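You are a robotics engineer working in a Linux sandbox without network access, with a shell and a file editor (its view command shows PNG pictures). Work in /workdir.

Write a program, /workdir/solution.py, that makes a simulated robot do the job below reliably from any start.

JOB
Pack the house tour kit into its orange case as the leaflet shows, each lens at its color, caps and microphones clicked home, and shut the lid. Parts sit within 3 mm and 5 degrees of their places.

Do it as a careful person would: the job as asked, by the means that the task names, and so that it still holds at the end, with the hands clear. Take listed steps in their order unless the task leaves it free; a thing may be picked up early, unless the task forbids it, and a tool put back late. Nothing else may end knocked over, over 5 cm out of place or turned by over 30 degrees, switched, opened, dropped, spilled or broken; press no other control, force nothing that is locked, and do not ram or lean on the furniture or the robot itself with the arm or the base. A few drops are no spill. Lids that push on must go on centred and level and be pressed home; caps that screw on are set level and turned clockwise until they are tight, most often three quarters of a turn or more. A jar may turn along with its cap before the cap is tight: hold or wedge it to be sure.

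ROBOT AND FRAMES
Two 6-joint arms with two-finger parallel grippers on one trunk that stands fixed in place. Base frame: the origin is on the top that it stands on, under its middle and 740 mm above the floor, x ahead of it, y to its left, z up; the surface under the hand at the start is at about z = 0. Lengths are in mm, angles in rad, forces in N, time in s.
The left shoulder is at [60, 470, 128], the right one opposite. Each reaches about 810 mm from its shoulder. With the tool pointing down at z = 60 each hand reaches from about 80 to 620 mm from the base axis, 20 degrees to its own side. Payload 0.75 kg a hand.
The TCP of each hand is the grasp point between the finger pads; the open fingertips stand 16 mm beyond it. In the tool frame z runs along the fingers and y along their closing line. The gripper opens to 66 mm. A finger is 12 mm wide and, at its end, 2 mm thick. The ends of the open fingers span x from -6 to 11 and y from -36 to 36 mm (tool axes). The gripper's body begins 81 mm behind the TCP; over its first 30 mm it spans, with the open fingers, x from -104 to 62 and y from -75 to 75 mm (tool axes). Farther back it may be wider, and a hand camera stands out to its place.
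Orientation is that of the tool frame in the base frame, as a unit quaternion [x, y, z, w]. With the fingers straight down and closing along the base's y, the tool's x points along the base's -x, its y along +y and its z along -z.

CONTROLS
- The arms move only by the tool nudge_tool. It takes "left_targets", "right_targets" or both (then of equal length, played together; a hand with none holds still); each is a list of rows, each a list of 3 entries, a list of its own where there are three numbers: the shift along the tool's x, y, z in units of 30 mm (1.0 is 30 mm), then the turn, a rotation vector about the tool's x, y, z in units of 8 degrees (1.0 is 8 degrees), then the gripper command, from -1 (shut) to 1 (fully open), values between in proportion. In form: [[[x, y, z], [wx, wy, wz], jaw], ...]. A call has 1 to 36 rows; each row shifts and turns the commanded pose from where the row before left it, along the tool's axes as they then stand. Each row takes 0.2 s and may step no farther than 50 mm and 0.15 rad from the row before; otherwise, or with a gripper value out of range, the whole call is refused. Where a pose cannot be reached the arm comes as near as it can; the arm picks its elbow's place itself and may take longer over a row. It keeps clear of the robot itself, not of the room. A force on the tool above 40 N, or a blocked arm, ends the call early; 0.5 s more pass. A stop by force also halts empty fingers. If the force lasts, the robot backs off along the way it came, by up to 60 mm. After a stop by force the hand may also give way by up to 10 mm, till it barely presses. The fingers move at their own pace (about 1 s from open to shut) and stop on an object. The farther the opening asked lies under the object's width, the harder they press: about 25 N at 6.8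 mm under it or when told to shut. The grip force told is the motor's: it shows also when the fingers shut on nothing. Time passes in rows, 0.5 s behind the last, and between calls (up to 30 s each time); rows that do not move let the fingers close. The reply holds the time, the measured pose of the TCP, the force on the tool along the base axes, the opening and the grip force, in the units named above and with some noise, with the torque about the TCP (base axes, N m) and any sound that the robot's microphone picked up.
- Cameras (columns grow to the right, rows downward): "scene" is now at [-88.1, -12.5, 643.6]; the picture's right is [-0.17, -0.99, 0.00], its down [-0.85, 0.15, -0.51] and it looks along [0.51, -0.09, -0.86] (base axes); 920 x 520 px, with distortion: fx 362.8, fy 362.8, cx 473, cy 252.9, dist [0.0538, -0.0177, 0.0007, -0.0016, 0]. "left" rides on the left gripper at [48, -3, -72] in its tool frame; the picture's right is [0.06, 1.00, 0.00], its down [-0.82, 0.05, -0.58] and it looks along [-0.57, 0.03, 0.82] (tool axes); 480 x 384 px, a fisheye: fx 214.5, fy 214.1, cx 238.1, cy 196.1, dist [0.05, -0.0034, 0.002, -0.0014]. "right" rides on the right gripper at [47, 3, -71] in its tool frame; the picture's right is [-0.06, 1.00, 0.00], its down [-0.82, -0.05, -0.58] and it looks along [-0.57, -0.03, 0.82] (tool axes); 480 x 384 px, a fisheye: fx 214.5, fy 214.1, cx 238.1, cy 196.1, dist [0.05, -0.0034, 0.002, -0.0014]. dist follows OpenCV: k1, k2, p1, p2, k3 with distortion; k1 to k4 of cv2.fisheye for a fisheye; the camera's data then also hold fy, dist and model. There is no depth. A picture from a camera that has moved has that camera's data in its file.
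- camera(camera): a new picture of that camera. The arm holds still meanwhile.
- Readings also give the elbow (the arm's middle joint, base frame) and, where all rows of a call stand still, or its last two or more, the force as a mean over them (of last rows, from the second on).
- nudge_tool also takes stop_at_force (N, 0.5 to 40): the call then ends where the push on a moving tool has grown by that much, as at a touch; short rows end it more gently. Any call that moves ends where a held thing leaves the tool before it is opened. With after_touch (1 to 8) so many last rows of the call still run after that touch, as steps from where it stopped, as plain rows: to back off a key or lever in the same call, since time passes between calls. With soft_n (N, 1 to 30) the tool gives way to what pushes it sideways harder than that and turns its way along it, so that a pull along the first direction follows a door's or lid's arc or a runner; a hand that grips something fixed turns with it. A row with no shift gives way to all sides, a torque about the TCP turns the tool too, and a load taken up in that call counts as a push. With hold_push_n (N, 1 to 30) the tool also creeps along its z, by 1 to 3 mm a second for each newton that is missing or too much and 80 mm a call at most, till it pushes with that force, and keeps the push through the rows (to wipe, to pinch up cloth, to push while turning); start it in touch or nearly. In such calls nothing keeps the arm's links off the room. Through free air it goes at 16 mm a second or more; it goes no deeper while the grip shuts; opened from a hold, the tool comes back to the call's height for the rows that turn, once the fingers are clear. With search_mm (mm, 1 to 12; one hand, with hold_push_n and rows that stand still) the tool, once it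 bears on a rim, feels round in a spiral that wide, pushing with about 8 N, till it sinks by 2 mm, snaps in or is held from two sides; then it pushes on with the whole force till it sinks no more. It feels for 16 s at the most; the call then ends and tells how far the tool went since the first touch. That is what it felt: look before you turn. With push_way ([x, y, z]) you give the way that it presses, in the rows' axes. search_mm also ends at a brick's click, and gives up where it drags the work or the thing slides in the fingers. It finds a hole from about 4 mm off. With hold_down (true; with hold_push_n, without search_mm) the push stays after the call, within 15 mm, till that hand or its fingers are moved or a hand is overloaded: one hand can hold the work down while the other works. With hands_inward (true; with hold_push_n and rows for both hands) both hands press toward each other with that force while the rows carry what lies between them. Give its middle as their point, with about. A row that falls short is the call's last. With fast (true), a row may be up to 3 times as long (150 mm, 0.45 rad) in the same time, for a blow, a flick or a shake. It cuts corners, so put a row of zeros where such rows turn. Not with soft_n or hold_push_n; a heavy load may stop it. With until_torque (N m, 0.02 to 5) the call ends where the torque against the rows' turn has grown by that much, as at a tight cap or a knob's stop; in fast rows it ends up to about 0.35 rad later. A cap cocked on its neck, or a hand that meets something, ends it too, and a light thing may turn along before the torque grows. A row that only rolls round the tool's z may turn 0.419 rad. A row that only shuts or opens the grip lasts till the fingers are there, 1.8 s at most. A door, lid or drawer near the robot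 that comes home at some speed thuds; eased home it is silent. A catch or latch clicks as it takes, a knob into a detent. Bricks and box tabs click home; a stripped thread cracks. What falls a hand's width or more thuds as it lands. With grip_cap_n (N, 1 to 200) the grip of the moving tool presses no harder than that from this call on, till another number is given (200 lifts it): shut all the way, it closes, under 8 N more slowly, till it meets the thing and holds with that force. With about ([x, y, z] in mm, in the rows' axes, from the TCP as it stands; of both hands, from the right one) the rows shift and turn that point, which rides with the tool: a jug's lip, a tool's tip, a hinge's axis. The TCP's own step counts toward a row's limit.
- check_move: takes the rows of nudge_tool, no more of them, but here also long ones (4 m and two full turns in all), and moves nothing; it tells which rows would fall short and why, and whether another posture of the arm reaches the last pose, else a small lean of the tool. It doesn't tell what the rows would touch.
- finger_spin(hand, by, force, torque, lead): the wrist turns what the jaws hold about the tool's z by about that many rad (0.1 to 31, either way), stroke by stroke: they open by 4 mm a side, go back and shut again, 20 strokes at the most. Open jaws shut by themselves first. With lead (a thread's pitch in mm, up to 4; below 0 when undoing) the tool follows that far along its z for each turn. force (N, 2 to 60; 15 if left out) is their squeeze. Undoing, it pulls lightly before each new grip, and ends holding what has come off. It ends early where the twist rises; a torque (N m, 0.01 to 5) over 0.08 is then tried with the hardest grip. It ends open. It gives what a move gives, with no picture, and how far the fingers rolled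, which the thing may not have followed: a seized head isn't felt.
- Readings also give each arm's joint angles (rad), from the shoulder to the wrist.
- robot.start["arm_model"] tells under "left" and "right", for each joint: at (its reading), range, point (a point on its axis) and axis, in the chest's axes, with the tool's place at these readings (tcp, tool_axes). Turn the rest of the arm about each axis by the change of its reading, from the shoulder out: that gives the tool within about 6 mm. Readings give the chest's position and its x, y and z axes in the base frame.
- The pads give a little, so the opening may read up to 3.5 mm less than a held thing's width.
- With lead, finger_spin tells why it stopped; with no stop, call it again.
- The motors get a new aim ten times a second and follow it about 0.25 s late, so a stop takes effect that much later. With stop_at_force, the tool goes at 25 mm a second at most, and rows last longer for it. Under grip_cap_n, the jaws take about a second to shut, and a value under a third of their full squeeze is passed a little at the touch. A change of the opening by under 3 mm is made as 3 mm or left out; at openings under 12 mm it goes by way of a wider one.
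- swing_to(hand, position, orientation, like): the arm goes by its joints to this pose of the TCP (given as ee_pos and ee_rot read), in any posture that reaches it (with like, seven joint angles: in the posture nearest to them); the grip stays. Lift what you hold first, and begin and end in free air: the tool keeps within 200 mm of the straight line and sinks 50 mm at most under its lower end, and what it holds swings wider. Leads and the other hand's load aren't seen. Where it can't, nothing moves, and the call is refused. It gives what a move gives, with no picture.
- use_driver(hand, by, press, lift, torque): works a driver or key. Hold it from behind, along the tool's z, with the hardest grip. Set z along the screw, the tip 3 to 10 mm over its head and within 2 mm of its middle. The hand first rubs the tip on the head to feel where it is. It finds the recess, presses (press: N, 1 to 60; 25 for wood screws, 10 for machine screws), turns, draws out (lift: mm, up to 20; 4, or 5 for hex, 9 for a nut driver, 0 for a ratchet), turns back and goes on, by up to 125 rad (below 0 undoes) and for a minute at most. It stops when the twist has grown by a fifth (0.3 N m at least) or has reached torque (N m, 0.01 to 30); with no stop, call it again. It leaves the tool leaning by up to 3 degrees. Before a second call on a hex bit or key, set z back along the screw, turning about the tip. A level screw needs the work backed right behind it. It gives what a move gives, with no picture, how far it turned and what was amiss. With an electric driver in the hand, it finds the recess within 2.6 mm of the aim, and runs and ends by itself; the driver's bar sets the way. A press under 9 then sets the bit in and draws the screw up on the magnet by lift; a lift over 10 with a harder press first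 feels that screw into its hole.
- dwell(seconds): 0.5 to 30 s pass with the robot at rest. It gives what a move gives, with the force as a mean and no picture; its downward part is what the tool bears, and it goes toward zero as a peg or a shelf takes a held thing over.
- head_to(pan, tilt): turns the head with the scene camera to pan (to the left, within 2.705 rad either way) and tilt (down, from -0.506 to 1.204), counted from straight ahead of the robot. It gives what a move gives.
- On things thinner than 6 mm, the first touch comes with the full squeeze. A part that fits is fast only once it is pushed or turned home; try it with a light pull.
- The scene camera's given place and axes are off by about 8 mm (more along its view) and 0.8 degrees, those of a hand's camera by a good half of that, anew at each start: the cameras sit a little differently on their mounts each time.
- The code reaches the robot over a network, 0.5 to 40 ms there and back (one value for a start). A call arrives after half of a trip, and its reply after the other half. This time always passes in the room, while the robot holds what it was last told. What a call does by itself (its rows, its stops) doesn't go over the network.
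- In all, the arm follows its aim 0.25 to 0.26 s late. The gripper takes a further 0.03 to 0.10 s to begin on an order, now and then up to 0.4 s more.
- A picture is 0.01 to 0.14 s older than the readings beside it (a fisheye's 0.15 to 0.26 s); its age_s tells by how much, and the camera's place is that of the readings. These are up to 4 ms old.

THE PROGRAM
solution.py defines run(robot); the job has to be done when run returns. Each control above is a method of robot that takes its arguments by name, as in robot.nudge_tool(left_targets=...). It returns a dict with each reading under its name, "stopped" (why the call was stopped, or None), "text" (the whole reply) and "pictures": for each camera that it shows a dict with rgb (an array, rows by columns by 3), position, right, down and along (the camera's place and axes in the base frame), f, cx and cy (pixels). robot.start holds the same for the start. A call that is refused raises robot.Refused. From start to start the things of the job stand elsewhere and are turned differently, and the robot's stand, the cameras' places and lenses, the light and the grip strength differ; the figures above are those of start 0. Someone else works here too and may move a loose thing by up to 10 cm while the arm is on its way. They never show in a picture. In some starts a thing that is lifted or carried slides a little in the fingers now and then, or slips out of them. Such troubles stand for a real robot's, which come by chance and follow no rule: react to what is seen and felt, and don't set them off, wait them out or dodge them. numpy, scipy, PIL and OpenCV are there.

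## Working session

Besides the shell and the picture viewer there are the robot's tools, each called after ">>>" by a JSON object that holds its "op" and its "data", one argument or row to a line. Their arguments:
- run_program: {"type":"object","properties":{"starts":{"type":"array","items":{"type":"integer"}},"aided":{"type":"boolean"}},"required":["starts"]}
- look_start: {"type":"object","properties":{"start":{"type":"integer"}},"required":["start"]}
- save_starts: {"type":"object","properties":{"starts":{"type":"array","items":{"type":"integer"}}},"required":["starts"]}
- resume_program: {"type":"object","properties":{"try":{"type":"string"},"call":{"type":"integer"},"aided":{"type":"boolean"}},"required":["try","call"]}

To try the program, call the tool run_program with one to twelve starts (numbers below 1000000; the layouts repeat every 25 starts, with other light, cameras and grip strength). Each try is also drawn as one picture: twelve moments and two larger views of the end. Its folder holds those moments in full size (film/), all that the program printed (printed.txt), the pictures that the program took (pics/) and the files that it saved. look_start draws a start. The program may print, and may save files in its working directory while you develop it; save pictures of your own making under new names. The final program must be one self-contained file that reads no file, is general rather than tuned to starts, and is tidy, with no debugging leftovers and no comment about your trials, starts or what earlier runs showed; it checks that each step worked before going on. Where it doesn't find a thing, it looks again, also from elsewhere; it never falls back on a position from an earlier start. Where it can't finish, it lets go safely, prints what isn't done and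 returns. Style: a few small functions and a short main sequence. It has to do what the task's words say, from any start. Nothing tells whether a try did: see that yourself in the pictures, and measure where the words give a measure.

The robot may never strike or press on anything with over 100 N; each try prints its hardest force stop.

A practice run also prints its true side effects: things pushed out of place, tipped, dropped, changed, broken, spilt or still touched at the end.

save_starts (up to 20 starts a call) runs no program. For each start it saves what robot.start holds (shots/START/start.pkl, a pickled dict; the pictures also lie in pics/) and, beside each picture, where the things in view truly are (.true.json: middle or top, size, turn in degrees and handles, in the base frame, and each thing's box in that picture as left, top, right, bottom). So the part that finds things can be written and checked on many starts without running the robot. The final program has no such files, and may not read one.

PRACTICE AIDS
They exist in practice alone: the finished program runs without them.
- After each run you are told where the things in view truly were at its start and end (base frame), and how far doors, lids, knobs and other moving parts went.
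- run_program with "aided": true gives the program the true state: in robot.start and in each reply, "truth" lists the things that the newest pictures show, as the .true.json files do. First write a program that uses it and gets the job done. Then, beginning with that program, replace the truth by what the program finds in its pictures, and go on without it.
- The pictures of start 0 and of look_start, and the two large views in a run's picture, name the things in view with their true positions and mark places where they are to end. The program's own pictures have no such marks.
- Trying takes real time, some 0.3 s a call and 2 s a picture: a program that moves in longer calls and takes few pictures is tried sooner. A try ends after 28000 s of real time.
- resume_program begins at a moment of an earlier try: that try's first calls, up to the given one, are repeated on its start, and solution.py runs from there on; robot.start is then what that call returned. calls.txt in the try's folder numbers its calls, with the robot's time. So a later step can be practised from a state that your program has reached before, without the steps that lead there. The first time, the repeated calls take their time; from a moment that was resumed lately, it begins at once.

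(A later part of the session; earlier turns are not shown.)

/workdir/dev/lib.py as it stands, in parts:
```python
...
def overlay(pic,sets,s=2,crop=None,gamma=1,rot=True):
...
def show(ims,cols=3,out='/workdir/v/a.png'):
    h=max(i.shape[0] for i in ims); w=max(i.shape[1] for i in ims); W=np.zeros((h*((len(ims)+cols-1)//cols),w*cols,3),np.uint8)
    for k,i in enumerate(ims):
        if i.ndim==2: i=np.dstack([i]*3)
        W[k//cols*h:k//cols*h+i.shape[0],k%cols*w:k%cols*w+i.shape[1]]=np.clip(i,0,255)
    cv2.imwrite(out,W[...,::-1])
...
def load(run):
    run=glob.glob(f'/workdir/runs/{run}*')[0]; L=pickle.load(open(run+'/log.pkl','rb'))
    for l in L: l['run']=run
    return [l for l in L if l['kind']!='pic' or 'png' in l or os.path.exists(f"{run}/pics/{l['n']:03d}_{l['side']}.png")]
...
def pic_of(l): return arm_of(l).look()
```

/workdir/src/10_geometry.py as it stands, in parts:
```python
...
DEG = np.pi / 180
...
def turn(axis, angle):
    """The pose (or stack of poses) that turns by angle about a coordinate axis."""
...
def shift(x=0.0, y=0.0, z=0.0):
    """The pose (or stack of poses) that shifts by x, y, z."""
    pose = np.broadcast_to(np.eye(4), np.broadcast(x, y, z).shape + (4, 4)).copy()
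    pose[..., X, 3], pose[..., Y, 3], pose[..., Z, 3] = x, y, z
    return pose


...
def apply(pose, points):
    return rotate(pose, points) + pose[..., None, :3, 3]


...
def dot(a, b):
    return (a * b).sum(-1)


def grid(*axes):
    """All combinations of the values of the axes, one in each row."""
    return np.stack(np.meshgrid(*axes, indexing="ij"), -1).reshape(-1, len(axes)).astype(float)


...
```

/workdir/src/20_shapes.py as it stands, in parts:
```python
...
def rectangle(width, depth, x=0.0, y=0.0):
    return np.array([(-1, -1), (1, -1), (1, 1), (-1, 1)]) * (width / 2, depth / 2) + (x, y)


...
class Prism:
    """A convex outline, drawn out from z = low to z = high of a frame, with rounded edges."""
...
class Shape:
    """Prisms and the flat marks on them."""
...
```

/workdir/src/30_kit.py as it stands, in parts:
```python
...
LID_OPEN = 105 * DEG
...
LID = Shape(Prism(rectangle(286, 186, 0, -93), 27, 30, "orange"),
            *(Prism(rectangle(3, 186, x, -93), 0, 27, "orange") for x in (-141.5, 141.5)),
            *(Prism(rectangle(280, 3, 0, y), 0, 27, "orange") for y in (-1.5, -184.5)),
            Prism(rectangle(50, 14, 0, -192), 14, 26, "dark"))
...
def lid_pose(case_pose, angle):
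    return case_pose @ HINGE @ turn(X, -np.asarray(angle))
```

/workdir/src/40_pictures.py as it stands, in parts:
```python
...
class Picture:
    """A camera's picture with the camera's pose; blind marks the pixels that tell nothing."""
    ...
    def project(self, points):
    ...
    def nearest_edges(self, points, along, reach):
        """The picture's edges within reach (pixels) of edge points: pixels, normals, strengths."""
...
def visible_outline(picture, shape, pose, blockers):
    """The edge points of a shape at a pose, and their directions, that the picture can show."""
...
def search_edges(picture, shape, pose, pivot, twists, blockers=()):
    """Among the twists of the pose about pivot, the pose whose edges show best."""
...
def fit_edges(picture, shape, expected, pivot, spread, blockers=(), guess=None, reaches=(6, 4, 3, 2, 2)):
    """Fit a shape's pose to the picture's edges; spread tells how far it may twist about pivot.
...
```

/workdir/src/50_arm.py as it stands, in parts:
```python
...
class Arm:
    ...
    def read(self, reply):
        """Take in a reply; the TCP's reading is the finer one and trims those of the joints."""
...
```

```bash
cd /workdir && cat src/55_room.py src/60_calibration.py src/70_bench.py; cat build.py dev/lib.py dev/hooks.py dev/x2.py
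```

```text
# ---------------------------------------------------------------- keeping clear

def robot_balls(opening):
    """Balls (x, y, z, radius) round the upper arm, the forearm and the hand, each in its frame."""
    finger = []
    for back in (1, 4, 8, 13, 19, 26, 35, 46, 60, 75):
        radius = 1.2 + 0.2 * back
        for x in np.linspace(-2.2 - 0.37 * back + radius, 9.6 + 0.2 * back - radius, 4 if back < 15 else 2):
            finger.append((x, 1.2 + 0.27 * back, 16.5 - back, radius))
    finger = np.array(finger)
    fingers = np.c_[finger_points(finger[:, :3], opening).reshape(-1, 3), np.tile(finger[:, 3], 2)]
    hand = [fingers, balls_in((-33, -79, -113), (33, 79, -79), 17), balls_in((-108, -23, -127), (-20, 23, -79), 23),
            [(47, 0, -82, 22), (0, 0, -130, 48), (0, 0, -165, 48), (0, 0, -200, 48)]]
    return grid([0], [0], (190, 245, 300), [50]), grid([0], [0], np.arange(0, 251, 50), [45]), np.vstack(hand)


def held_balls(part, hold):
    """Balls along the edges of a part that is held at the pose hold in the tool frame."""
    return np.c_[apply(hold, part.shape.edges[::5, :3]), np.full(len(part.shape.edges[::5]), 1.0)]


class Obstacles:
    """The solids of some bodies, and the table, as rounded boxes."""

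    def __init__(self, bodies):
        solids = [(body.pose @ solid.middle, solid) for body in bodies for solid in body.shape.solids]
        self.frames = inverse(np.array([middle for middle, _ in solids]))
        self.radii = np.array([solid.radius for _, solid in solids])
        self.halves = np.array([solid.half for _, solid in solids]) - np.outer(self.radii, (1, 1, 0))

    def distances(self, points, chosen=slice(None)):
        beyond = np.maximum(abs(apply(self.frames[chosen], points)) - self.halves[chosen, None], 0)
        sideways = np.maximum(np.hypot(beyond[..., X], beyond[..., Y]) - self.radii[chosen, None], 0)
        return np.hypot(sideways, beyond[..., Z])

    def gaps(self, frames, balls):
        """How far the balls stay clear with their frame at each of the poses (up to 60 mm)."""
        middle = balls[:, :3].mean(0, keepdims=True)
        extent = (length(balls[:, :3] - middle) + balls[:, 3]).max()
        near = self.distances(apply(frames, middle)[:, 0]).min(1) < extent + 60
        centres = apply(frames, balls[:, :3])
        nearest = self.distances(centres.reshape(-1, 3), near).min(0, initial=1e3).reshape(centres.shape[:2])
        return np.minimum((np.minimum(nearest, centres[..., Z]) - balls[:, 3]).min(1), 60)

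    def arm_gaps(self, arm, joints, opening, load=None):
        """How far an arm, and the balls of its load, stay clear in each of the postures."""
        frames = arm_frames(arm.sign, joints)
        groups = list(zip(frames, robot_balls(opening))) + ([] if load is None else [(frames[2], load)])
        return np.min([self.gaps(*group) for group in groups], 0)


MAST = Body("mast", Shape(Prism(circle(96), 0, 25, None), Prism(circle(70), 0, 700, None)), np.eye(4))
ARM_FOOT = Shape(Prism(circle(200), 0, 22, None), Prism(circle(150), 0, 170, None),
                 Prism(rectangle(150, 130, -130), 0, 80, None))
FIXED = [MAST, *(Body("arm's foot", ARM_FOOT, shift(60, y)) for y in (-470, 470))]
PARKED_ARM = Shape(Prism(rectangle(520, 170, 100), 230, 560, None))


def waypoints(arm, joints):
    """Postures above this one, and drawn back from it, that a way round things may lead through."""
    tool = arm_frames(arm.sign, joints)[2]
    lifted = arm.joints_for(shift(z=np.array([20, 45, 80, 130, 190])) @ tool)
    drawn_back = [np.r_[joints[0], posture, joints[5]] for posture in
                  ((0.2, 1.45, 0, 1.4), (0.0, 1.3, 0, 1.75), (-0.2, 1.9, 0, 1.4), PARKED[1:5])]
    halfway = [(joints + posture) / 2 for posture in drawn_back]
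    return [joints, *lifted[~np.isnan(lifted).any(1)], *halfway, *drawn_back]


def effort(joints, others):
    """Roughly how far (mm) the hand travels between postures."""
    return length((others - joints) * (400, 400, 300, 250, 250, 200))


def find_way(arm, goal, obstacles, margin, load=None):
    """Joint angles that lead to the goal margin clear of the obstacles, less near the two ends."""
    start = arm.joints
    at_ends = obstacles.arm_gaps(arm, np.array([start, goal]), arm.opening, load)
    checked = {}

    def is_clear(one, other):
        key = one.tobytes() + other.tobytes()
        if key not in checked:
            postures = np.linspace(one, other, 2 + int(effort(one, other) / 14))
            tips = origin(arm_frames(arm.sign, np.vstack([postures, start, goal]))[2])
            needed = (at_ends - 2 + 0.15 * length(tips[:-2, None] - tips[-2:])).min(1).clip(None, margin)
            checked[key] = (obstacles.arm_gaps(arm, postures, arm.opening, load) >= needed).all()
        return checked[key]

    pairs = itertools.product(waypoints(arm, start), waypoints(arm, goal))
    for one, other in sorted(pairs, key=lambda p: effort(start, p[0]) + effort(*p) + effort(p[1], goal)):
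        if is_clear(start, one) and is_clear(other, goal) and is_clear(one, other):
            return [posture for posture in (one, other) if posture is not start and posture is not goal] + [goal]
    raise Setback(f"no free way for the {arm.side} arm")


def leaning_hands(leans):
    """Orientations of the tool: every spin about its own axis, at these leans to every side."""
    lean, side, spin = grid(np.array(leans) * DEG, np.arange(0, 360, 30) * DEG, np.arange(0, 360, 30) * DEG).T
    distinct = (lean > 0) | (side == 0)
    return (turn(Z, side) @ turn(Y, lean) @ turn(Z, spin) @ DOWN)[distinct]


def lean_of(tool):
    return np.arccos(-tool[..., Z, Z].clip(-1, 1))
# ---------------------------------------------------------------- calibration

ANY_WAY = (20, 20, 15, 0.08, 0.08, 0.08)


def finger_outline(opening):
    edges = np.vstack([edge_samples(*ends, np.zeros(3), np.zeros(3), spacing=1.5) for ends in FINGER_EDGES])
    points = finger_points(edges[:, :3], opening).reshape(-1, 3)
    return points, np.vstack([edges[:, 3:6], edges[:, 3:6] * (1, -1, 1)])


class FingerView:
    """A hand camera's picture as evidence of where the camera sits on the hand."""

    def __init__(self, picture, opening):
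        self.picture = picture
        self.points, self.along = finger_outline(opening)

    def seen_from(self, mount):
        """The fingers' edge points and directions, placed as the picture would see them."""
        placed = self.picture.pose @ inverse(mount)
        return apply(placed, self.points), rotate(placed, self.along)

    def match(self, mount, reach):
        self.found, self.normal, self.strength = self.picture.nearest_edges(*self.seen_from(mount), reach)

    def gaps(self, mount):
        pixels = self.picture.project(self.seen_from(mount)[0])
        return dot(pixels - self.found, self.normal) * np.minimum(self.strength / 8, 1)


def fit_mount(views, mount):
    """The camera's pose on the hand that puts the fingers where the views show them."""
    shifts = grid(np.arange(-10, 11), np.arange(-10, 11), np.arange(-18, 19, 2))
    mounts = mount @ shift(*shifts.T)
    contrast = sum(view.picture.contrast(*(each[:, ::5] for each in view.seen_from(mounts)), masked=False)
                   for view in views)
    six = np.r_[shifts[contrast.argmax()], 0, 0, 0]
    for reach in (4, 3, 2, 2):
        for view in views:
            view.match(mount @ twist(six), reach)
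        six = solve(lambda six: np.concatenate([view.gaps(mount @ twist(six)) for view in views]),
                    (5, 5, 8, 0.006, 0.006, 0.006), six, 0.5)
    return mount @ twist(six)


def see_foam(picture, case_pose, blockers, wide):
    """The case's pose according to a picture of its foam, and how well the picture bears it out."""
    pivot = case_pose @ shift(z=FOAM)
    guess = case_pose
    if wide:
        steps = np.arange(-30, 31, 4)
        twists = grid(steps, steps, (-20, -10, 0, 10, 20), [0], [0], np.arange(-7.5, 8, 2.5) * DEG)
        guess = search_edges(picture, FOAM_TOP, case_pose, pivot, twists, blockers)
    return fit_edges(picture, FOAM_TOP, case_pose, pivot, ANY_WAY, blockers, guess, (6, 5, 4, 3, 3, 2, 2))


def adjust(arms, case, sightings):
    """Fit the joints' offsets, the cameras' mounts and the case's pose to the sightings.

    A sighting is an arm, its readings, the case's pose in the camera's frame and a FingerView.
    """
    def unpack(values):
        mounts = [arm.mount @ twist(six) for arm, six in zip(arms, values[12:24].reshape(2, 6))]
        return values[:12].reshape(2, 6), mounts, case.pose @ shift(*values[24:26]) @ turn(Z, values[26])

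    def misfit(values):
        offsets, mounts, case_pose = unpack(values)
        gaps = []
        for arm, readings, seen, fingers in sightings:
            i = arms.index(arm)
            camera = arm_frames(arm.sign, readings + offsets[i])[2] @ mounts[i]
            gaps += [untwist(inverse(case_pose) @ camera @ seen) / (0.4, 0.4, 0.6, 0.003, 0.003, 0.002),
                     fingers.gaps(mounts[i]) / 1.5]
        return np.concatenate(gaps)

    spread = np.r_[[0.01, 0.01, 0.01, 0.03, 0.03, 0.03] * 2, [1, 1, 1, 0.006, 0.006, 0.006] * 2, 20, 20, 0.05]
    values = np.r_[arms[0].offsets, arms[1].offsets, np.zeros(15)]
    for outlier in (np.inf, 3.0):
        values = solve(misfit, spread, values, outlier, 3)
    worst = abs(misfit(values)).max()
    offsets, mounts, case.pose = unpack(values)
    for arm, own_offsets, mount in zip(arms, offsets, mounts):
        arm.offsets, arm.mount = own_offsets, mount
    return worst
# ---------------------------------------------------------------- the bench: what is where

class Bench:
    """The robot, and all that is known of the things round it."""

    def __init__(self, robot):
        self.robot = robot
        self.arms = [Arm(robot, "left"), Arm(robot, "right")]
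        self.case, self.leaflet = Body("case", CASE), Body("leaflet", LEAFLET)
        self.lid_angle = LID_OPEN
        self.parts = []

    @property
    def lid(self):
        return Body("lid", LID, lid_pose(self.case.pose, self.lid_angle))

    def bodies(self, without=()):
        things = [*FIXED, self.case, self.lid, self.leaflet, *self.parts]
        return [thing for thing in things if thing.pose is not None and thing.name not in without]

    def obstacles(self, arm, without=()):
        other = Body("other arm", PARKED_ARM, shift(60, 470 * arm.sign))
        return Obstacles([*self.bodies(without), other])

    def park(self, arm):
        if effort(arm.joints, PARKED) > 40:
            arm.follow(find_way(arm, PARKED, self.obstacles(arm), 35))

    def travel(self, arm, goal, margin=25):
        """Take an empty hand to a posture, with the other arm out of the way."""
        self.park(self.arms[arm is self.arms[0]])
        arm.follow(find_way(arm, goal, self.obstacles(arm), margin))

    def viewpoints(self, arm, point, distances, leans, margin, cost):
        """Postures, cheapest first, in which the hand's camera has a free view of a point."""
        tools = shift(*point) @ leaning_hands(leans)[:, None] @ shift(-25, 0, -np.array(distances, float))
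        tools = tools.reshape(-1, 4, 4)
        joints = arm.joints_for(tools)
        costs = cost(tools, joints)
        obstacles = self.obstacles(arm)
        screens = [body for body in self.bodies() if body.shape.high[Z] > 100 or body.name == "lid"]
        for i in np.argsort(costs)[:np.isfinite(costs).sum()]:
            eye = origin(tools[i] @ arm.mount)
            if (obstacles.arm_gaps(arm, joints[[i]], OPEN)[0] >= margin
                    and not any(body.hides(np.array([point]), eye, 5)[0] for body in screens)):
                yield costs[i], joints[i]

    def calibrate(self):
        """Look at the foam from several sides with each hand, and calibrate the arms by it."""
        sightings = []
        for arm in self.arms:
            visited, views = [], []
            for attempt in range(10):
                def cost(tools, joints):
                    if not visited:
                        return lean_of(tools) * 300 + effort(arm.joints, joints) / 5
                    novelty = np.min([length((joints - old) * (6, 4, 4, 2, 2, 1)) for old in visited], 0)
                    return effort(arm.joints, joints) / 400 - novelty

                spot = origin(self.case.pose @ shift((0, -50, 50)[attempt % 3], -10, FOAM))
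                choices = self.viewpoints(arm, spot, (90, 140, 190) if views else (170, 210), (0, 15, 30),
                                          30 if len(views) > 1 else 45, cost)
                _, goal = next(choices, (None, None))
                if goal is None:
                    continue
                self.travel(arm, goal, 30 if len(views) > 1 else 45)
                visited.append(goal)
                if not views:
                    arm.mount = fit_mount([FingerView(arm.look(), arm.opening)], arm.mount)
                picture = arm.look()
                pose, share = see_foam(picture, self.case.pose, [self.lid], wide=True)
                if share > 0.7:
                    views.append(FingerView(picture, arm.opening))
                    views[-1].match(arm.mount, 3)
                    sightings.append((arm, arm.readings, inverse(picture.pose) @ pose, views[-1]))
                    worst = adjust(self.arms, self.case, sightings)
                    print(arm.side, round(share, 2), round(worst, 1), np.round(arm.offsets / DEG, 2))
                if len(views) == 6:
                    break
import sys,glob
s='\n\n'.join(open(f).read() for f in sorted(glob.glob('/workdir/src/*.py')))
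for f in sys.argv[1:]: s+='\n\n'+open('/workdir/dev/'+f+'.py').read()
open('/workdir/solution.py','w').write(s); compile(s,'solution.py','exec'); print(len(s.splitlines()),'lines')
import pickle,glob,sys,time,json,os
exec(''.join(open(f).read()+'\n\n' for f in sorted(glob.glob('/workdir/src/*.py'))))
np.set_printoptions(precision=2,suppress=True,linewidth=200)
def overlay(pic,sets,s=2,crop=None,gamma=1,rot=True):
    im=cv2.resize((255*(np.clip(pic.rgb,0,255)/255)**gamma).astype(np.uint8),None,fx=s,fy=s,interpolation=cv2.INTER_CUBIC)
    for P,col in zip(sets,[(0,255,255),(255,0,255),(255,255,0),(255,0,0),(0,0,255)]*9):
        if len(P):
            for p in (pic.project(P)+.5)*s-.5:
                if abs(p).max()<1e4: cv2.circle(im,(int(p[0]*16),int(p[1]*16)),9,col,-1,cv2.LINE_AA,4)
    if crop is not None:
        c,r=crop; c=(pic.project(np.array(c,float))*s).astype(int); r=int(r*s); im=cv2.copyMakeBorder(im,2*r,2*r,2*r,2*r,0); c=np.clip(c,-r,np.array(im.shape[1::-1])-3*r); im=im[c[1]+r:c[1]+3*r,c[0]+r:c[0]+3*r]
    return im[::-1,::-1] if pic.fisheye and rot else im
def show(ims,cols=3,out='/workdir/v/a.png'):
    h=max(i.shape[0] for i in ims); w=max(i.shape[1] for i in ims); W=np.zeros((h*((len(ims)+cols-1)//cols),w*cols,3),np.uint8)
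    for k,i in enumerate(ims):
        if i.ndim==2: i=np.dstack([i]*3)
        W[k//cols*h:k//cols*h+i.shape[0],k%cols*w:k%cols*w+i.shape[1]]=np.clip(i,0,255)
    cv2.imwrite(out,W[...,::-1])
from PIL import Image
def load(run):
    run=glob.glob(f'/workdir/runs/{run}*')[0]; L=pickle.load(open(run+'/log.pkl','rb'))
    for l in L: l['run']=run
    return [l for l in L if l['kind']!='pic' or 'png' in l or os.path.exists(f"{run}/pics/{l['n']:03d}_{l['side']}.png")]
class _R:
    def camera(s,camera): return {'pictures':{camera:s.c}}
def arm_of(l):
    a=Arm.__new__(Arm); a.robot=_R(); a.side=l['side']; a.sign=1 if a.side=='right' else -1
    for k in ('readings','offsets','mount','opening'): setattr(a,k,l[k])
    a.robot.c=dict(l['shot'],rgb=cv2.imdecode(l['png'],1) if 'png' in l else np.array(Image.open(f"{l['run']}/pics/{l['n']:03d}_{l['side']}.png").convert('RGB'))); return a
def pic_of(l): return arm_of(l).look()

# ---------------------------------------------------------------- dev hooks
import pickle, time, traceback, sys
np.set_printoptions(precision=2, suppress=True, linewidth=200)
LOG = []
class Tap:
    def __init__(s, robot):
        s.r = robot; s.start = robot.start; s.Refused = robot.Refused; s.n = 0; s.truth = robot.start.get('truth'); s.t = 0; s.last = None
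    def __getattr__(s, name):
        f = getattr(s.r, name)
        def call(**k):
            t0 = time.time(); d = f(**k); s.n += 1; s.last = d
            if d.get('truth'): s.truth = d['truth']
            s.t = d.get('t', s.t)
            LOG.append(dict(kind='call', n=s.n, name=name, real=time.time() - t0, args={a: (len(b) if 'targets' in a else b) for a, b in k.items()}, reply={a: b for a, b in d.items() if a != 'pictures'}))
            return d
        return call
_look = Arm.look
def look(arm):
    p = _look(arm); shot = arm.robot.last['pictures'][arm.side]; p.n = arm.robot.n
    LOG.append(dict(kind='pic', n=p.n, png=cv2.imencode('.png', np.asarray(shot['rgb']))[1], side=arm.side, shot={k: v for k, v in shot.items() if k != 'rgb'}, pose=p.pose, tool=arm.tool, readings=arm.readings, offsets=arm.offsets, mount=arm.mount, opening=arm.opening, tag=TAG[0], truth=arm.robot.last.get('truth')))
    return p
Arm.look = look
TAG = ['']
def dump(): pickle.dump(LOG, open('log.pkl', 'wb'))
def truth_pose(t):
    return shift(*t['centre'][:2]) @ turn(Z, t['yaw'] * DEG)
SHAPES = {'blue lens': LENSES['blue'], 'green lens': LENSES['green'], 'red lens': LENSES['red'], 'microphone charger': CHARGER, 'camera battery': BATTERY, 'video light': LIGHT, 'tour camera': CAMERA, 'folded tripod': TRIPOD, 'lens cap': CAP, 'clip microphone': MIC}
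def part_pose(t):
    T = truth_pose(t); sh = SHAPES[t['name']]; c = (sh.low + sh.high) / 2
    if t['tilt'] > 45: return T @ shift(z=t['centre'][2]) @ turn(X, -90 * DEG) @ shift(*-c)
    return T @ shift(-c[0], -c[1], t['foot_top_z'][0])
def from_truth(bench, things):
    bench.leaflet.pose = shift(400, 330) @ turn(Z, -90 * DEG)
    for i, t in enumerate(things):
        if t['name'] == 'orange kit case': bench.case.pose = truth_pose(t)
        elif t['name'] == 'leaflet': bench.leaflet.pose = truth_pose(t) @ shift(0, -96)
        elif t['name'] in SHAPES: bench.parts.append(Body(f"{t['name']} {i}", SHAPES[t['name']], part_pose(t)))
def run(robot):
    robot = Tap(robot); b = Bench(robot); t0 = time.time(); print('t0', time.strftime('%X'))
    try:
        from_truth(b, robot.start['truth'])
        TAG[0] = 'cal'; b.calibrate(); print('cal', robot.n, robot.t, time.time() - t0, origin(b.case.pose))
        arm = b.arms[1]
        for spot in ((330, -460, 110), (380, -60 - 470 + 390, 110) if 0 else (600, -440, 110)):
            T = shift(*spot) @ turn(Z, 0.3) @ DOWN; b.travel(arm, arm.joints_for(T)); base = arm.aim.copy(); out = []
            amp = np.array([.012, .03, .03, .016, .016, .016])
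            for k in np.r_[np.linspace(0, 1, 4)[1:], np.linspace(1, -1, 15)[1:], np.linspace(-1, 1, 15)[1:]]:
                arm.send(arm.rows_to(base + amp * k, 20) + arm.rows_to(arm.aim, 1) * 2); out.append((arm.aim.copy(), arm.readings.copy(), robot.last))
            LOG.append(dict(kind='loop', data=out))
        print(robot.n, robot.t, time.time() - t0, time.strftime('%X'))
    except Exception: traceback.print_exc(file=sys.stdout)
    dump()
```

View /workdir/start0/pics/000_scene.png

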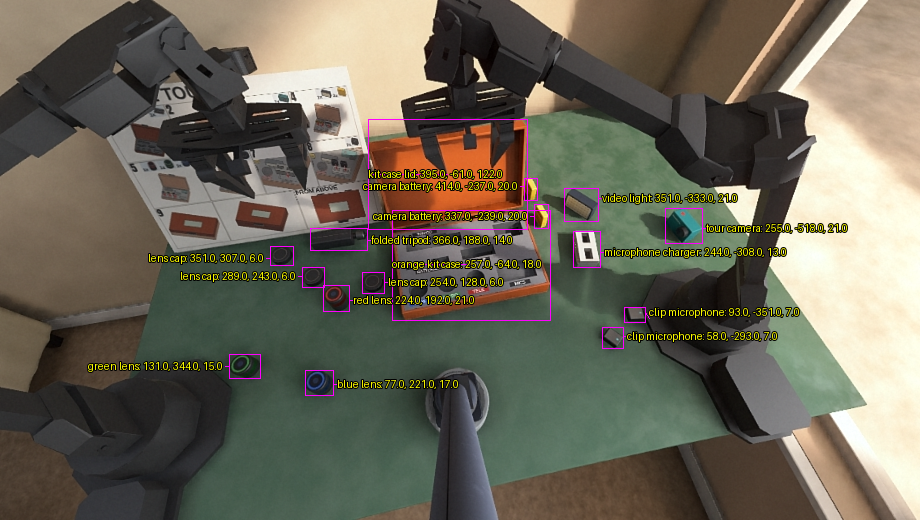

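```bash
cd /workdir && cat dev/x1.py dev/shapefit.py dev/mont.py; ls shots/0 shots/0/pics; python3 -c "
import json
for t in json.load(open('shots/0/pics/000_scene.true.json')): print(t)" | cut -c1-420
```

```text
def run(robot):
    robot = Tap(robot); b = Bench(robot); t0 = time.time()
    try:
        from_truth(b, robot.start['truth']); b.leaflet.pose = shift(609-96, 386) @ turn(Z, -91*DEG)
        TAG[0] = 'cal'; b.calibrate(); print('cal', robot.n, robot.t, time.time() - t0, origin(b.case.pose))
        seen = set()
        for p in b.parts:
            kind = p.name.rsplit(' ', 1)[0]
            if kind in seen: continue
            seen.add(kind); c = apply(p.pose, p.shape.corners).mean(0); arm = b.arms[int(c[1] < 0)]; eyes = []; TAG[0] = p.name
            for k in range(3 if 'lens' in kind else 4):
                def cost(tools, joints):
                    e = unit(origin(tools @ arm.mount) - c)
                    return effort(arm.joints, joints) / 1500 - (np.min([length(e - o) for o in eyes], 0) if eyes else -lean_of(tools))
                _, q = next(b.viewpoints(arm, c, (55, 80), (0, 25, 45), 12, cost), (0, None))
                if q is None: print('no view', p.name); break
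                b.travel(arm, q); eyes.append(unit(arm.look().eye - c))
        for arm in b.arms:
          for spot in ((0, -192, 20), (-120*-arm.sign, -150, 15)):
            c = apply(b.lid.pose, np.array([spot], float))[0]; eyes = []; TAG[0] = 'lid'
            for k in range(2):
                def cost(tools, joints):
                    e = unit(origin(tools @ arm.mount) - c)
                    return effort(arm.joints, joints) / 1500 - (np.min([length(e - o) for o in eyes], 0) if eyes else -lean_of(tools))
                _, q = next(b.viewpoints(arm, c + (0, 0, 16), (60, 90), (0, 25, 45, 65), 25, cost), (0, None))
                if q is None: print('no view lid'); break
                b.travel(arm, q); eyes.append(unit(arm.look().eye - c))
        LOG.append(dict(kind='state', case=b.case.pose))
        # settling and contact on a free spot
        arm = b.arms[1]; T = shift(330, -460, 60) @ turn(Z, 0.3) @ DOWN; b.travel(arm, arm.joints_for(T)); arm.grip(0)
        rng = np.random.default_rng(0)
        for k in range(8):
            G = shift(*rng.normal(0, 1.2, 2), -8 if k < 3 else 0) @ T; T = G; out = []
            for i in range(4):
                arm.slide(G); e = untwist(inverse(G) @ arm.tool); out.append(f"{e[:3].round(1)} {length(e[3:])/DEG:.2f}")
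            print('settle', *out)
        print('lead', arm.lead * 1000)
        for z in (24, 20, 18, 16, 14, 12, 10, 8, 5, 0):
            G = shift(z=z - T[2, 3]) @ T
            if z >= 20: arm.slide(G)
            else: arm.send(arm.rows_to(arm.aim + arm.joints_for(G) - arm.joints_for(P), 10) + arm.rows_to(arm.aim, 1) * 2)
            P = G; print('z', z, origin(arm.tool) - (T[0, 3], T[1, 3], 0), arm.force, (arm.aim - arm.readings) * 1000)
        arm.slide(T, learn=False); print('up', origin(arm.tool) - origin(T))
        print(robot.n, robot.t, time.time() - t0)
    except Exception: traceback.print_exc(file=sys.stdout)
    dump()
exec(open('/workdir/dev/lib.py').read())
V=[]
for n,d,T in pickle.load(open('/workdir/dev/parts.pkl','rb')):
    p=Picture.__new__(Picture); p.__dict__=d; V.append([n,p,T])
AX=turn(Z,90*DEG)@FACING_FRONT
def lens(h): return lambda o,i,f,c: Shape(Prism(circle(34),0,h,'d',f),mark(circle(o),h,'c'),mark(circle(i),h,'d'),mark(circle(c),h,'d'))
M={'blue lens':(lens(34),dict(o=29,i=21,f=1.2,c=9.5)),'green lens':(lens(30),dict(o=29,i=21,f=1.2,c=9.5)),'red lens':(lens(42),dict(o=29,i=21,f=1.2,c=9.5)),
'microphone charger':(lambda x,w,h,f:Shape(Prism(rectangle(72,38),0,26,'w',f),*(mark(rectangle(w,h,s*x),26,None) for s in (-1,1))),dict(x=18,w=25,h=15,f=.3)),
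'camera battery':(lambda f:Shape(Prism(rectangle(34,13),0,40,'y',f)),dict(f=1.2)),
'video light':(lambda f,w,h,z:Shape(Prism(rectangle(66,22),0,42,'d',f),mark(rectangle(w,h,0,z),11,'w',FACING_FRONT)),dict(f=1.2,w=60,h=36,z=21)),
'tour camera':(lambda f,d,x,z,l,bx,bd:Shape(Prism(rectangle(58,26),0,42,'t',f),Prism(circle(d,x,z),13,l,'d',frame=FACING_FRONT),mark(circle(bd,bx,0),42,'r')),dict(f=1.2,d=22,x=15,z=26,l=22,bx=-18,bd=8)),
'folded tripod':(lambda f,L,d,a,b,n:Shape(Prism(rectangle(L,28),0,28,'d',f),Prism(circle(d,0,14),L/2+a,L/2+b,None,.5,frame=AX),Prism(circle(n,0,14),L/2,L/2+a,None,frame=AX)),dict(f=1.5,L=82,d=21,a=8,b=24,n=12)),
'lens cap':(lambda f,h:Shape(Prism(circle(39),0,h,'d',f)),dict(f=.5,h=12)),
'clip microphone':(lambda f,z,d:Shape(Prism(rectangle(24,14),0,28,'d',f),mark(circle(d,0,z),7,'c',FACING_FRONT)),dict(f=1,z=22,d=4.5))}
def score(sh,vs,update=False):
    s=0
    for v in vs:
        n,p,T=v; T,_=fit_edges(p,sh,T,shift(*apply(T,sh.corners).mean(0)),(3,3,4,.03,.03,.03),reaches=(3,2) if update else (2,))
        P,A=visible_outline(p,sh,T,[]); f,nn,st=p.nearest_edges(P,A,2); s+=np.mean(np.exp(-(dot(p.project(P)-f,nn)/.7)**2)*np.minimum(st/8,1))
        if update: v[2]=T
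    return s/len(vs)
ims=[]
for name,(f,P) in M.items():
    if len(sys.argv)>1 and not any(a in name for a in sys.argv[1:]): continue
    vs=[v for v in V if v[0]==name]
    for r,st in enumerate((.8,.4,.2)):
        for k in P:
            score(f(**P),vs,True); xs=[x for x in P[k]+st*np.arange(-3,4) if k!='f' or 0<=x<3]; P[k]=round(float(xs[np.argmax([score(f(**{**P,k:x}),vs) for x in xs])]),2)
    print(name,P,round(score(f(**P),vs,True),2))
    if name in ('folded tripod','lens cap','clip microphone'):
        for n,p,T in vs: sh=f(**P); ims.append(cv2.resize(overlay(p,[visible_outline(p,sh,T,[])[0]],4,(apply(T,sh.corners).mean(0),100 if 'trip' in name else 50),.6),(400,400),interpolation=cv2.INTER_AREA))
show(ims,4)
import sys
from PIL import Image, ImageDraw
def mont(files, out, cols=3, scale=1.0, rot=False, crop=None):
    ims=[Image.open(f).convert('RGB') for f in files]
    if crop: ims=[m.crop(crop) for m in ims]
    if rot: ims=[m.rotate(180) for m in ims]
    ims=[m.resize((int(m.width*scale),int(m.height*scale)),Image.LANCZOS) for m in ims]
    w=max(m.width for m in ims); h=max(m.height for m in ims)
    W=Image.new('RGB',(w*cols,h*((len(ims)+cols-1)//cols)))
    for i,m in enumerate(ims):
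        W.paste(m,((i%cols)*w,(i//cols)*h)); ImageDraw.Draw(W).text(((i%cols)*w+3,(i//cols)*h+3),files[i].split('/')[-1],fill=(255,255,0))
    W.save(out)
if __name__=='__main__':
    import argparse
    a=argparse.ArgumentParser(); a.add_argument('f',nargs='+'); a.add_argument('-o',default='/workdir/v/a.png'); a.add_argument('-c',type=int,default=3); a.add_argument('-s',type=float,default=1); a.add_argument('-r',action='store_true'); a.add_argument('-k',type=int,nargs=4)
    a=a.parse_args(); mont(a.f,a.o,a.c,a.s,a.r,a.k)
shots/0:
pics
start.pkl

shots/0/pics:
000_left.json
000_left.png
000_left.true.json
000_right.json
000_right.png
000_right.true.json
000_scene.json
000_scene.png
000_scene.true.json
time_s
things
```

```bash
cd /workdir && python3 -c "
import json
for t in json.load(open('shots/0/pics/000_scene.true.json'))['things']: print(t)" | cut -c1-520
cat > dev/lidshow.py <<'E'
exec(open('/workdir/dev/lib.py').read())
L=load('012'); off={l['side']:(l['offsets'],l['mount']) for l in load('013_start27') if l['kind']=='pic'}
case=[l for l in L if l['kind']=='state'][0]['case']
ims=[]
for l in L:
    if l['kind']=='pic' and l['tag']=='lid':
        l['offsets'],l['mount']=off[l['side']]; p=pic_of(l); T=lid_pose(case,LID_OPEN)
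        ims.append(overlay(p,[visible_outline(p,LID,T,[])[0]],1,gamma=.7))
show(ims,4)
E
python3 dev/lidshow.py
```

```text
{'name': 'orange kit case', 'centre': [257.0, -64.0, 18.0], 'size': [280.0, 180.0, 36.0], 'yaw': -89.0, 'tilt': 0, 'foot_top_z': [0.0, 36.0], 'box': [392, 210, 550, 320]}
{'name': 'blue lens', 'centre': [77.0, 221.0, 17.0], 'size': [34.0, 34.0, 34.0], 'yaw': -167.0, 'tilt': 0, 'foot_top_z': [0.0, 34.0], 'box': [305, 370, 333, 395]}
{'name': 'green lens', 'centre': [131.0, 344.0, 15.0], 'size': [34.0, 34.0, 30.0], 'yaw': 86.0, 'tilt': 0, 'foot_top_z': [0.0, 30.0], 'box': [229, 354, 260, 378]}
{'name': 'red lens', 'centre': [224.0, 192.0, 21.0], 'size': [34.0, 34.0, 42.0], 'yaw': -6.0, 'tilt': 0, 'foot_top_z': [0.0, 42.0], 'box': [323, 285, 349, 311]}
{'name': 'microphone charger', 'centre': [244.0, -308.0, 13.0], 'size': [72.0, 38.0, 26.0], 'yaw': 169.0, 'tilt': 0, 'foot_top_z': [0.0, 26.0], 'box': [573, 231, 600, 267]}
{'name': 'camera battery', 'centre': [337.0, -239.0, 20.0], 'size': [34.0, 13.0, 40.0], 'yaw': -170.0, 'tilt': 0, 'foot_top_z': [0.0, 40.0], 'box': [534, 204, 548, 228]}
{'name': 'camera battery', 'centre': [414.0, -237.0, 20.0], 'size': [34.0, 13.0, 40.0], 'yaw': -173.0, 'tilt': 0, 'foot_top_z': [0.0, 40.0], 'box': [524, 178, 537, 200]}
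{'name': 'video light', 'centre': [351.0, -333.0, 21.0], 'size': [66.0, 22.0, 42.0], 'yaw': -143.0, 'tilt': 0, 'foot_top_z': [0.0, 42.0], 'box': [564, 188, 598, 221]}
{'name': 'tour camera', 'centre': [255.0, -518.0, 21.0], 'size': [58.0, 35.0, 42.0], 'yaw': -170.0, 'tilt': 0, 'foot_top_z': [0.0, 42.0], 'box': [665, 208, 702, 243]}
{'name': 'folded tripod', 'centre': [366.0, 188.0, 14.0], 'size': [111.0, 28.0, 28.0], 'yaw': -90.0, 'tilt': 0, 'foot_top_z': [0.0, 28.0], 'box': [310, 228, 367, 250]}
{'name': 'lens cap', 'centre': [254.0, 128.0, 6.0], 'size': [39.0, 39.0, 12.0], 'yaw': -163.0, 'tilt': 0, 'foot_top_z': [0.0, 12.0], 'box': [362, 272, 384, 293]}
{'name': 'lens cap', 'centre': [289.0, 243.0, 6.0], 'size': [39.0, 39.0, 12.0], 'yaw': -128.0, 'tilt': 0, 'foot_top_z': [0.0, 12.0], 'box': [302, 267, 324, 287]}
{'name': 'lens cap', 'centre': [351.0, 307.0, 6.0], 'size': [39.0, 39.0, 12.0], 'yaw': -1.0, 'tilt': 0, 'foot_top_z': [0.0, 12.0], 'box': [270, 246, 293, 265]}
{'name': 'clip microphone', 'centre': [58.0, -293.0, 7.0], 'size': [24.0, 14.0, 28.0], 'yaw': -52.0, 'tilt': 90, 'foot_top_z': [0.0, 14.0], 'box': [602, 327, 623, 348]}
{'name': 'clip microphone', 'centre': [93.0, -351.0, 7.0], 'size': [24.0, 14.0, 28.0], 'yaw': -8.0, 'tilt': 90, 'foot_top_z': [0.0, 14.0], 'box': [624, 307, 645, 322]}
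{'name': 'kit case lid', 'centre': [395.0, -61.0, 122.0], 'handles': [[419.0, -60.0, 216.0]], 'moves': 'turns', 'axis': [-0.02, 1.0, 0.0], 'pivot': [350.0, -62.0, 36.0], 'now': 105.0, 'shut_open': [0.0, 105.0], 'box': [368, 119, 527, 229]}
```

View /workdir/v/a.png

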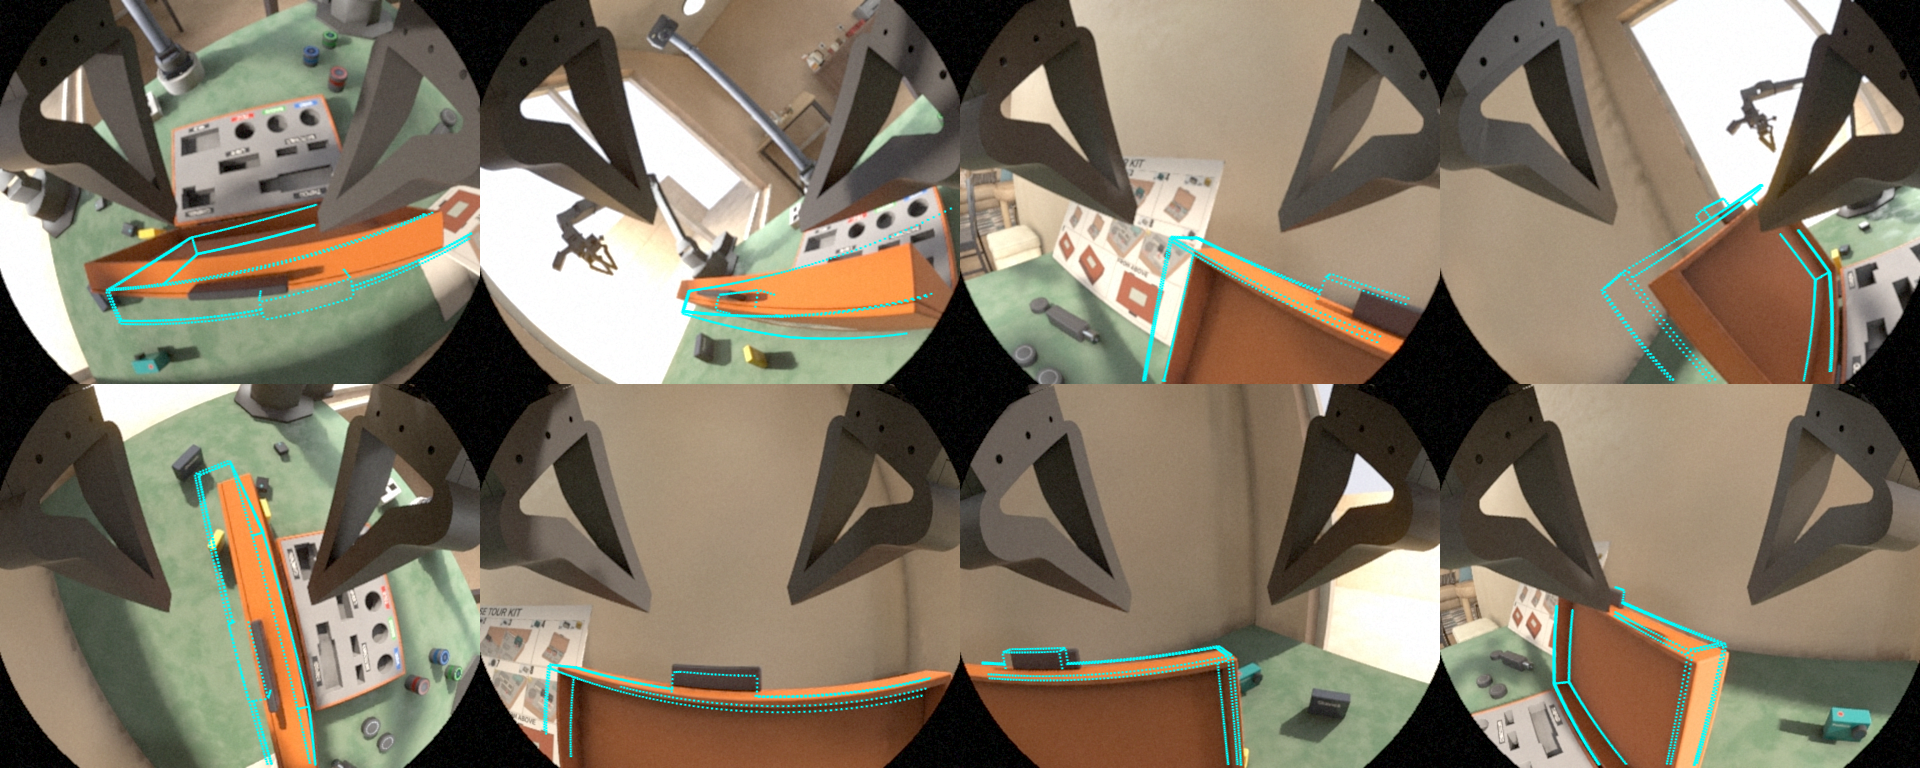

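```bash
cd /workdir && cat > dev/lidshow.py <<'E'
exec(open('/workdir/dev/lib.py').read())
L=load('012'); off={l['side']:(l['offsets'],l['mount']) for l in load('013_start27') if l['kind']=='pic'}
case=shift(0,0)
t=[t for t in json.load(open('/workdir/shots/27/pics/000_scene.true.json'))['things'] if t['name']=='orange kit case'][0]
case=shift(*t['centre'][:2])@turn(Z,t['yaw']*DEG)
def lid(h,w,l,z0,z1): return Shape(Prism(rectangle(286, 186, 0, -93), h-3, h, "orange"),
            *(Prism(rectangle(3, 186, x, -93), 0, h-3, "orange") for x in (-141.5, 141.5)),
            *(Prism(rectangle(280, 3, 0, y), 0, h-3, "orange") for y in (-1.5, -184.5)),
            Prism(rectangle(w, l, 0, -186-l/2), z0, z1, "dark"))
P=dict(h=26,w=50,l=16,z0=18,z1=22)
V=[]
for l in L:
    if l['kind']=='pic' and l['tag']=='lid':
        l['offsets'],l['mount']=off[l['side']]; p=pic_of(l); T=lid_pose(case,LID_OPEN); sh=lid(**P); piv=T@shift(0,-186,10)
        s=np.arange(-12,13,3); G=search_edges(p,sh,T,piv,grid(s,s,s,[0],[0],[0]))
        T,share=fit_edges(p,sh,T,piv,(10,10,10,.02,.02,.02),guess=G); V.append([p,T])
def score(sh,update=False):
    s=0
    for v in V:
        p,T=v; T,_=fit_edges(p,sh,T,T@shift(0,-186,10),(3,3,4,.01,.01,.01),reaches=(4,2) if update else (2,))
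        Q,A=visible_outline(p,sh,T,[]); f,nn,st=p.nearest_edges(Q,A,2); s+=np.mean(np.exp(-(dot(p.project(Q)-f,nn)/1)**2)*np.minimum(st/8,1))
        if update: v[1]=T
    return s/len(V)
for st in (1.5,.7):
    for k in P:
        score(lid(**P),True); xs=P[k]+st*np.arange(-3,4); xs=[x for x in xs if {**P,k:x}['z0']<{**P,k:x}['z1']]; P[k]=round(float(xs[np.argmax([score(lid(**{**P,k:x})) for x in xs])]),2)
    print(P,score(lid(**P),True))
ims=[overlay(p,[visible_outline(p,lid(**P),T,[])[0]],2.5,(apply(T,np.array([[0,-186,15.]]))[0],80),gamma=.6) for p,T in V]
show(ims,4)
E
python3 dev/lidshow.py
```

```text
{'h': 29.0, 'w': 51.5, 'l': 16.0, 'z0': 18.0, 'z1': 20.5} 0.5994304492857473
{'h': 29.0, 'w': 53.6, 'l': 16.0, 'z0': 18.0, 'z1': 21.2} 0.6117348600585293
```

View /workdir/v/a.png

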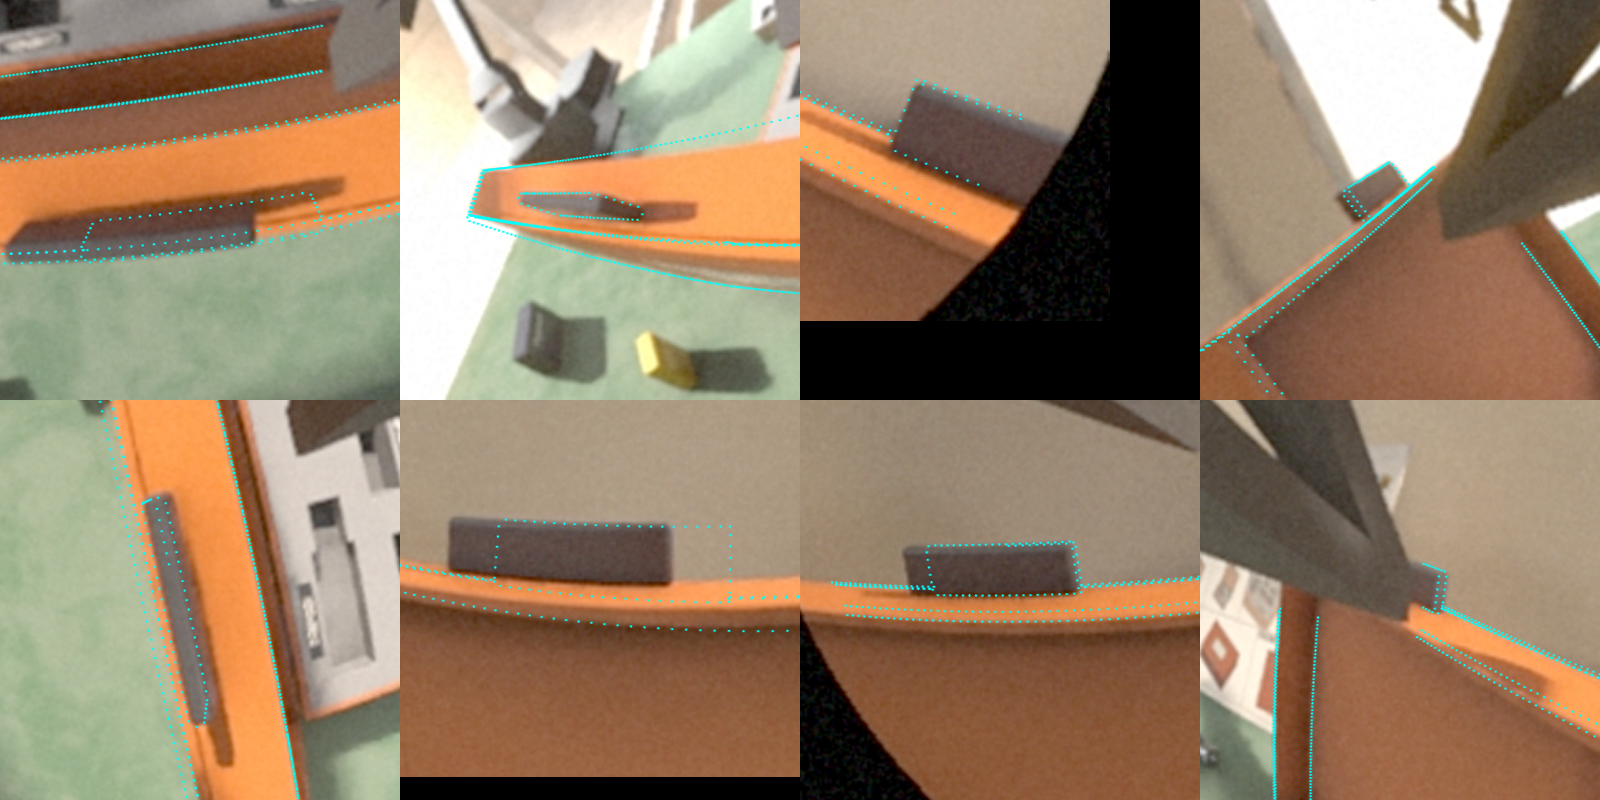

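```bash
cd /workdir && cat > dev/closeups.py <<'E'
exec(open('/workdir/dev/lib.py').read())
ims=[]
for n,d,T in pickle.load(open('/workdir/dev/parts.pkl','rb')):
    p=Picture.__new__(Picture); p.__dict__=d
    if 'green' in n or 'red' in n: continue
    r={'folded tripod':95,'microphone charger':75,'video light':75,'tour camera':70}.get(n,48)
    ims.append(cv2.resize(overlay(p,[],4,(apply(T,np.array([[0,0,14.]]))[0],r),.7),(260,260),interpolation=cv2.INTER_AREA))
show(ims,8)
E
python3 dev/closeups.py; ls v runs/00*/pics | head -80
```

```text
runs/003_start2/pics:
000_left.json
000_left.png
000_right.json
000_right.png
000_scene.json
000_scene.png

runs/004_start2/pics:
000_left.json
000_left.png
000_right.json
000_right.png
000_scene.json
000_scene.png
005_left.json
005_left.png
008_left.json
008_left.png
010_left.json
010_left.png
012_left.json
012_left.png
014_left.json
014_left.png
017_left.json
017_left.png
019_left.json
019_left.png
021_left.json
021_left.png
023_left.json
023_left.png
028_right.json
028_right.png
030_right.json
030_right.png
031_scene.json
031_scene.png

runs/005_start27/pics:
000_left.json
000_left.png
000_right.json
000_right.png
000_scene.json
000_scene.png
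003_left.json
003_left.png
005_left.json
005_left.png
008_left.json
008_left.png
010_left.json
010_left.png
012_left.json
012_left.png
014_left.json
014_left.png
016_left.json
016_left.png
022_left.json
022_left.png
024_left.json
024_left.png
027_left.json
027_left.png
031_left.json
031_left.png
034_left.json
034_left.png
036_left.json
036_left.png
040_left.json
040_left.png
042_left.json
042_left.png
045_left.json
045_left.png
049_left.json
```

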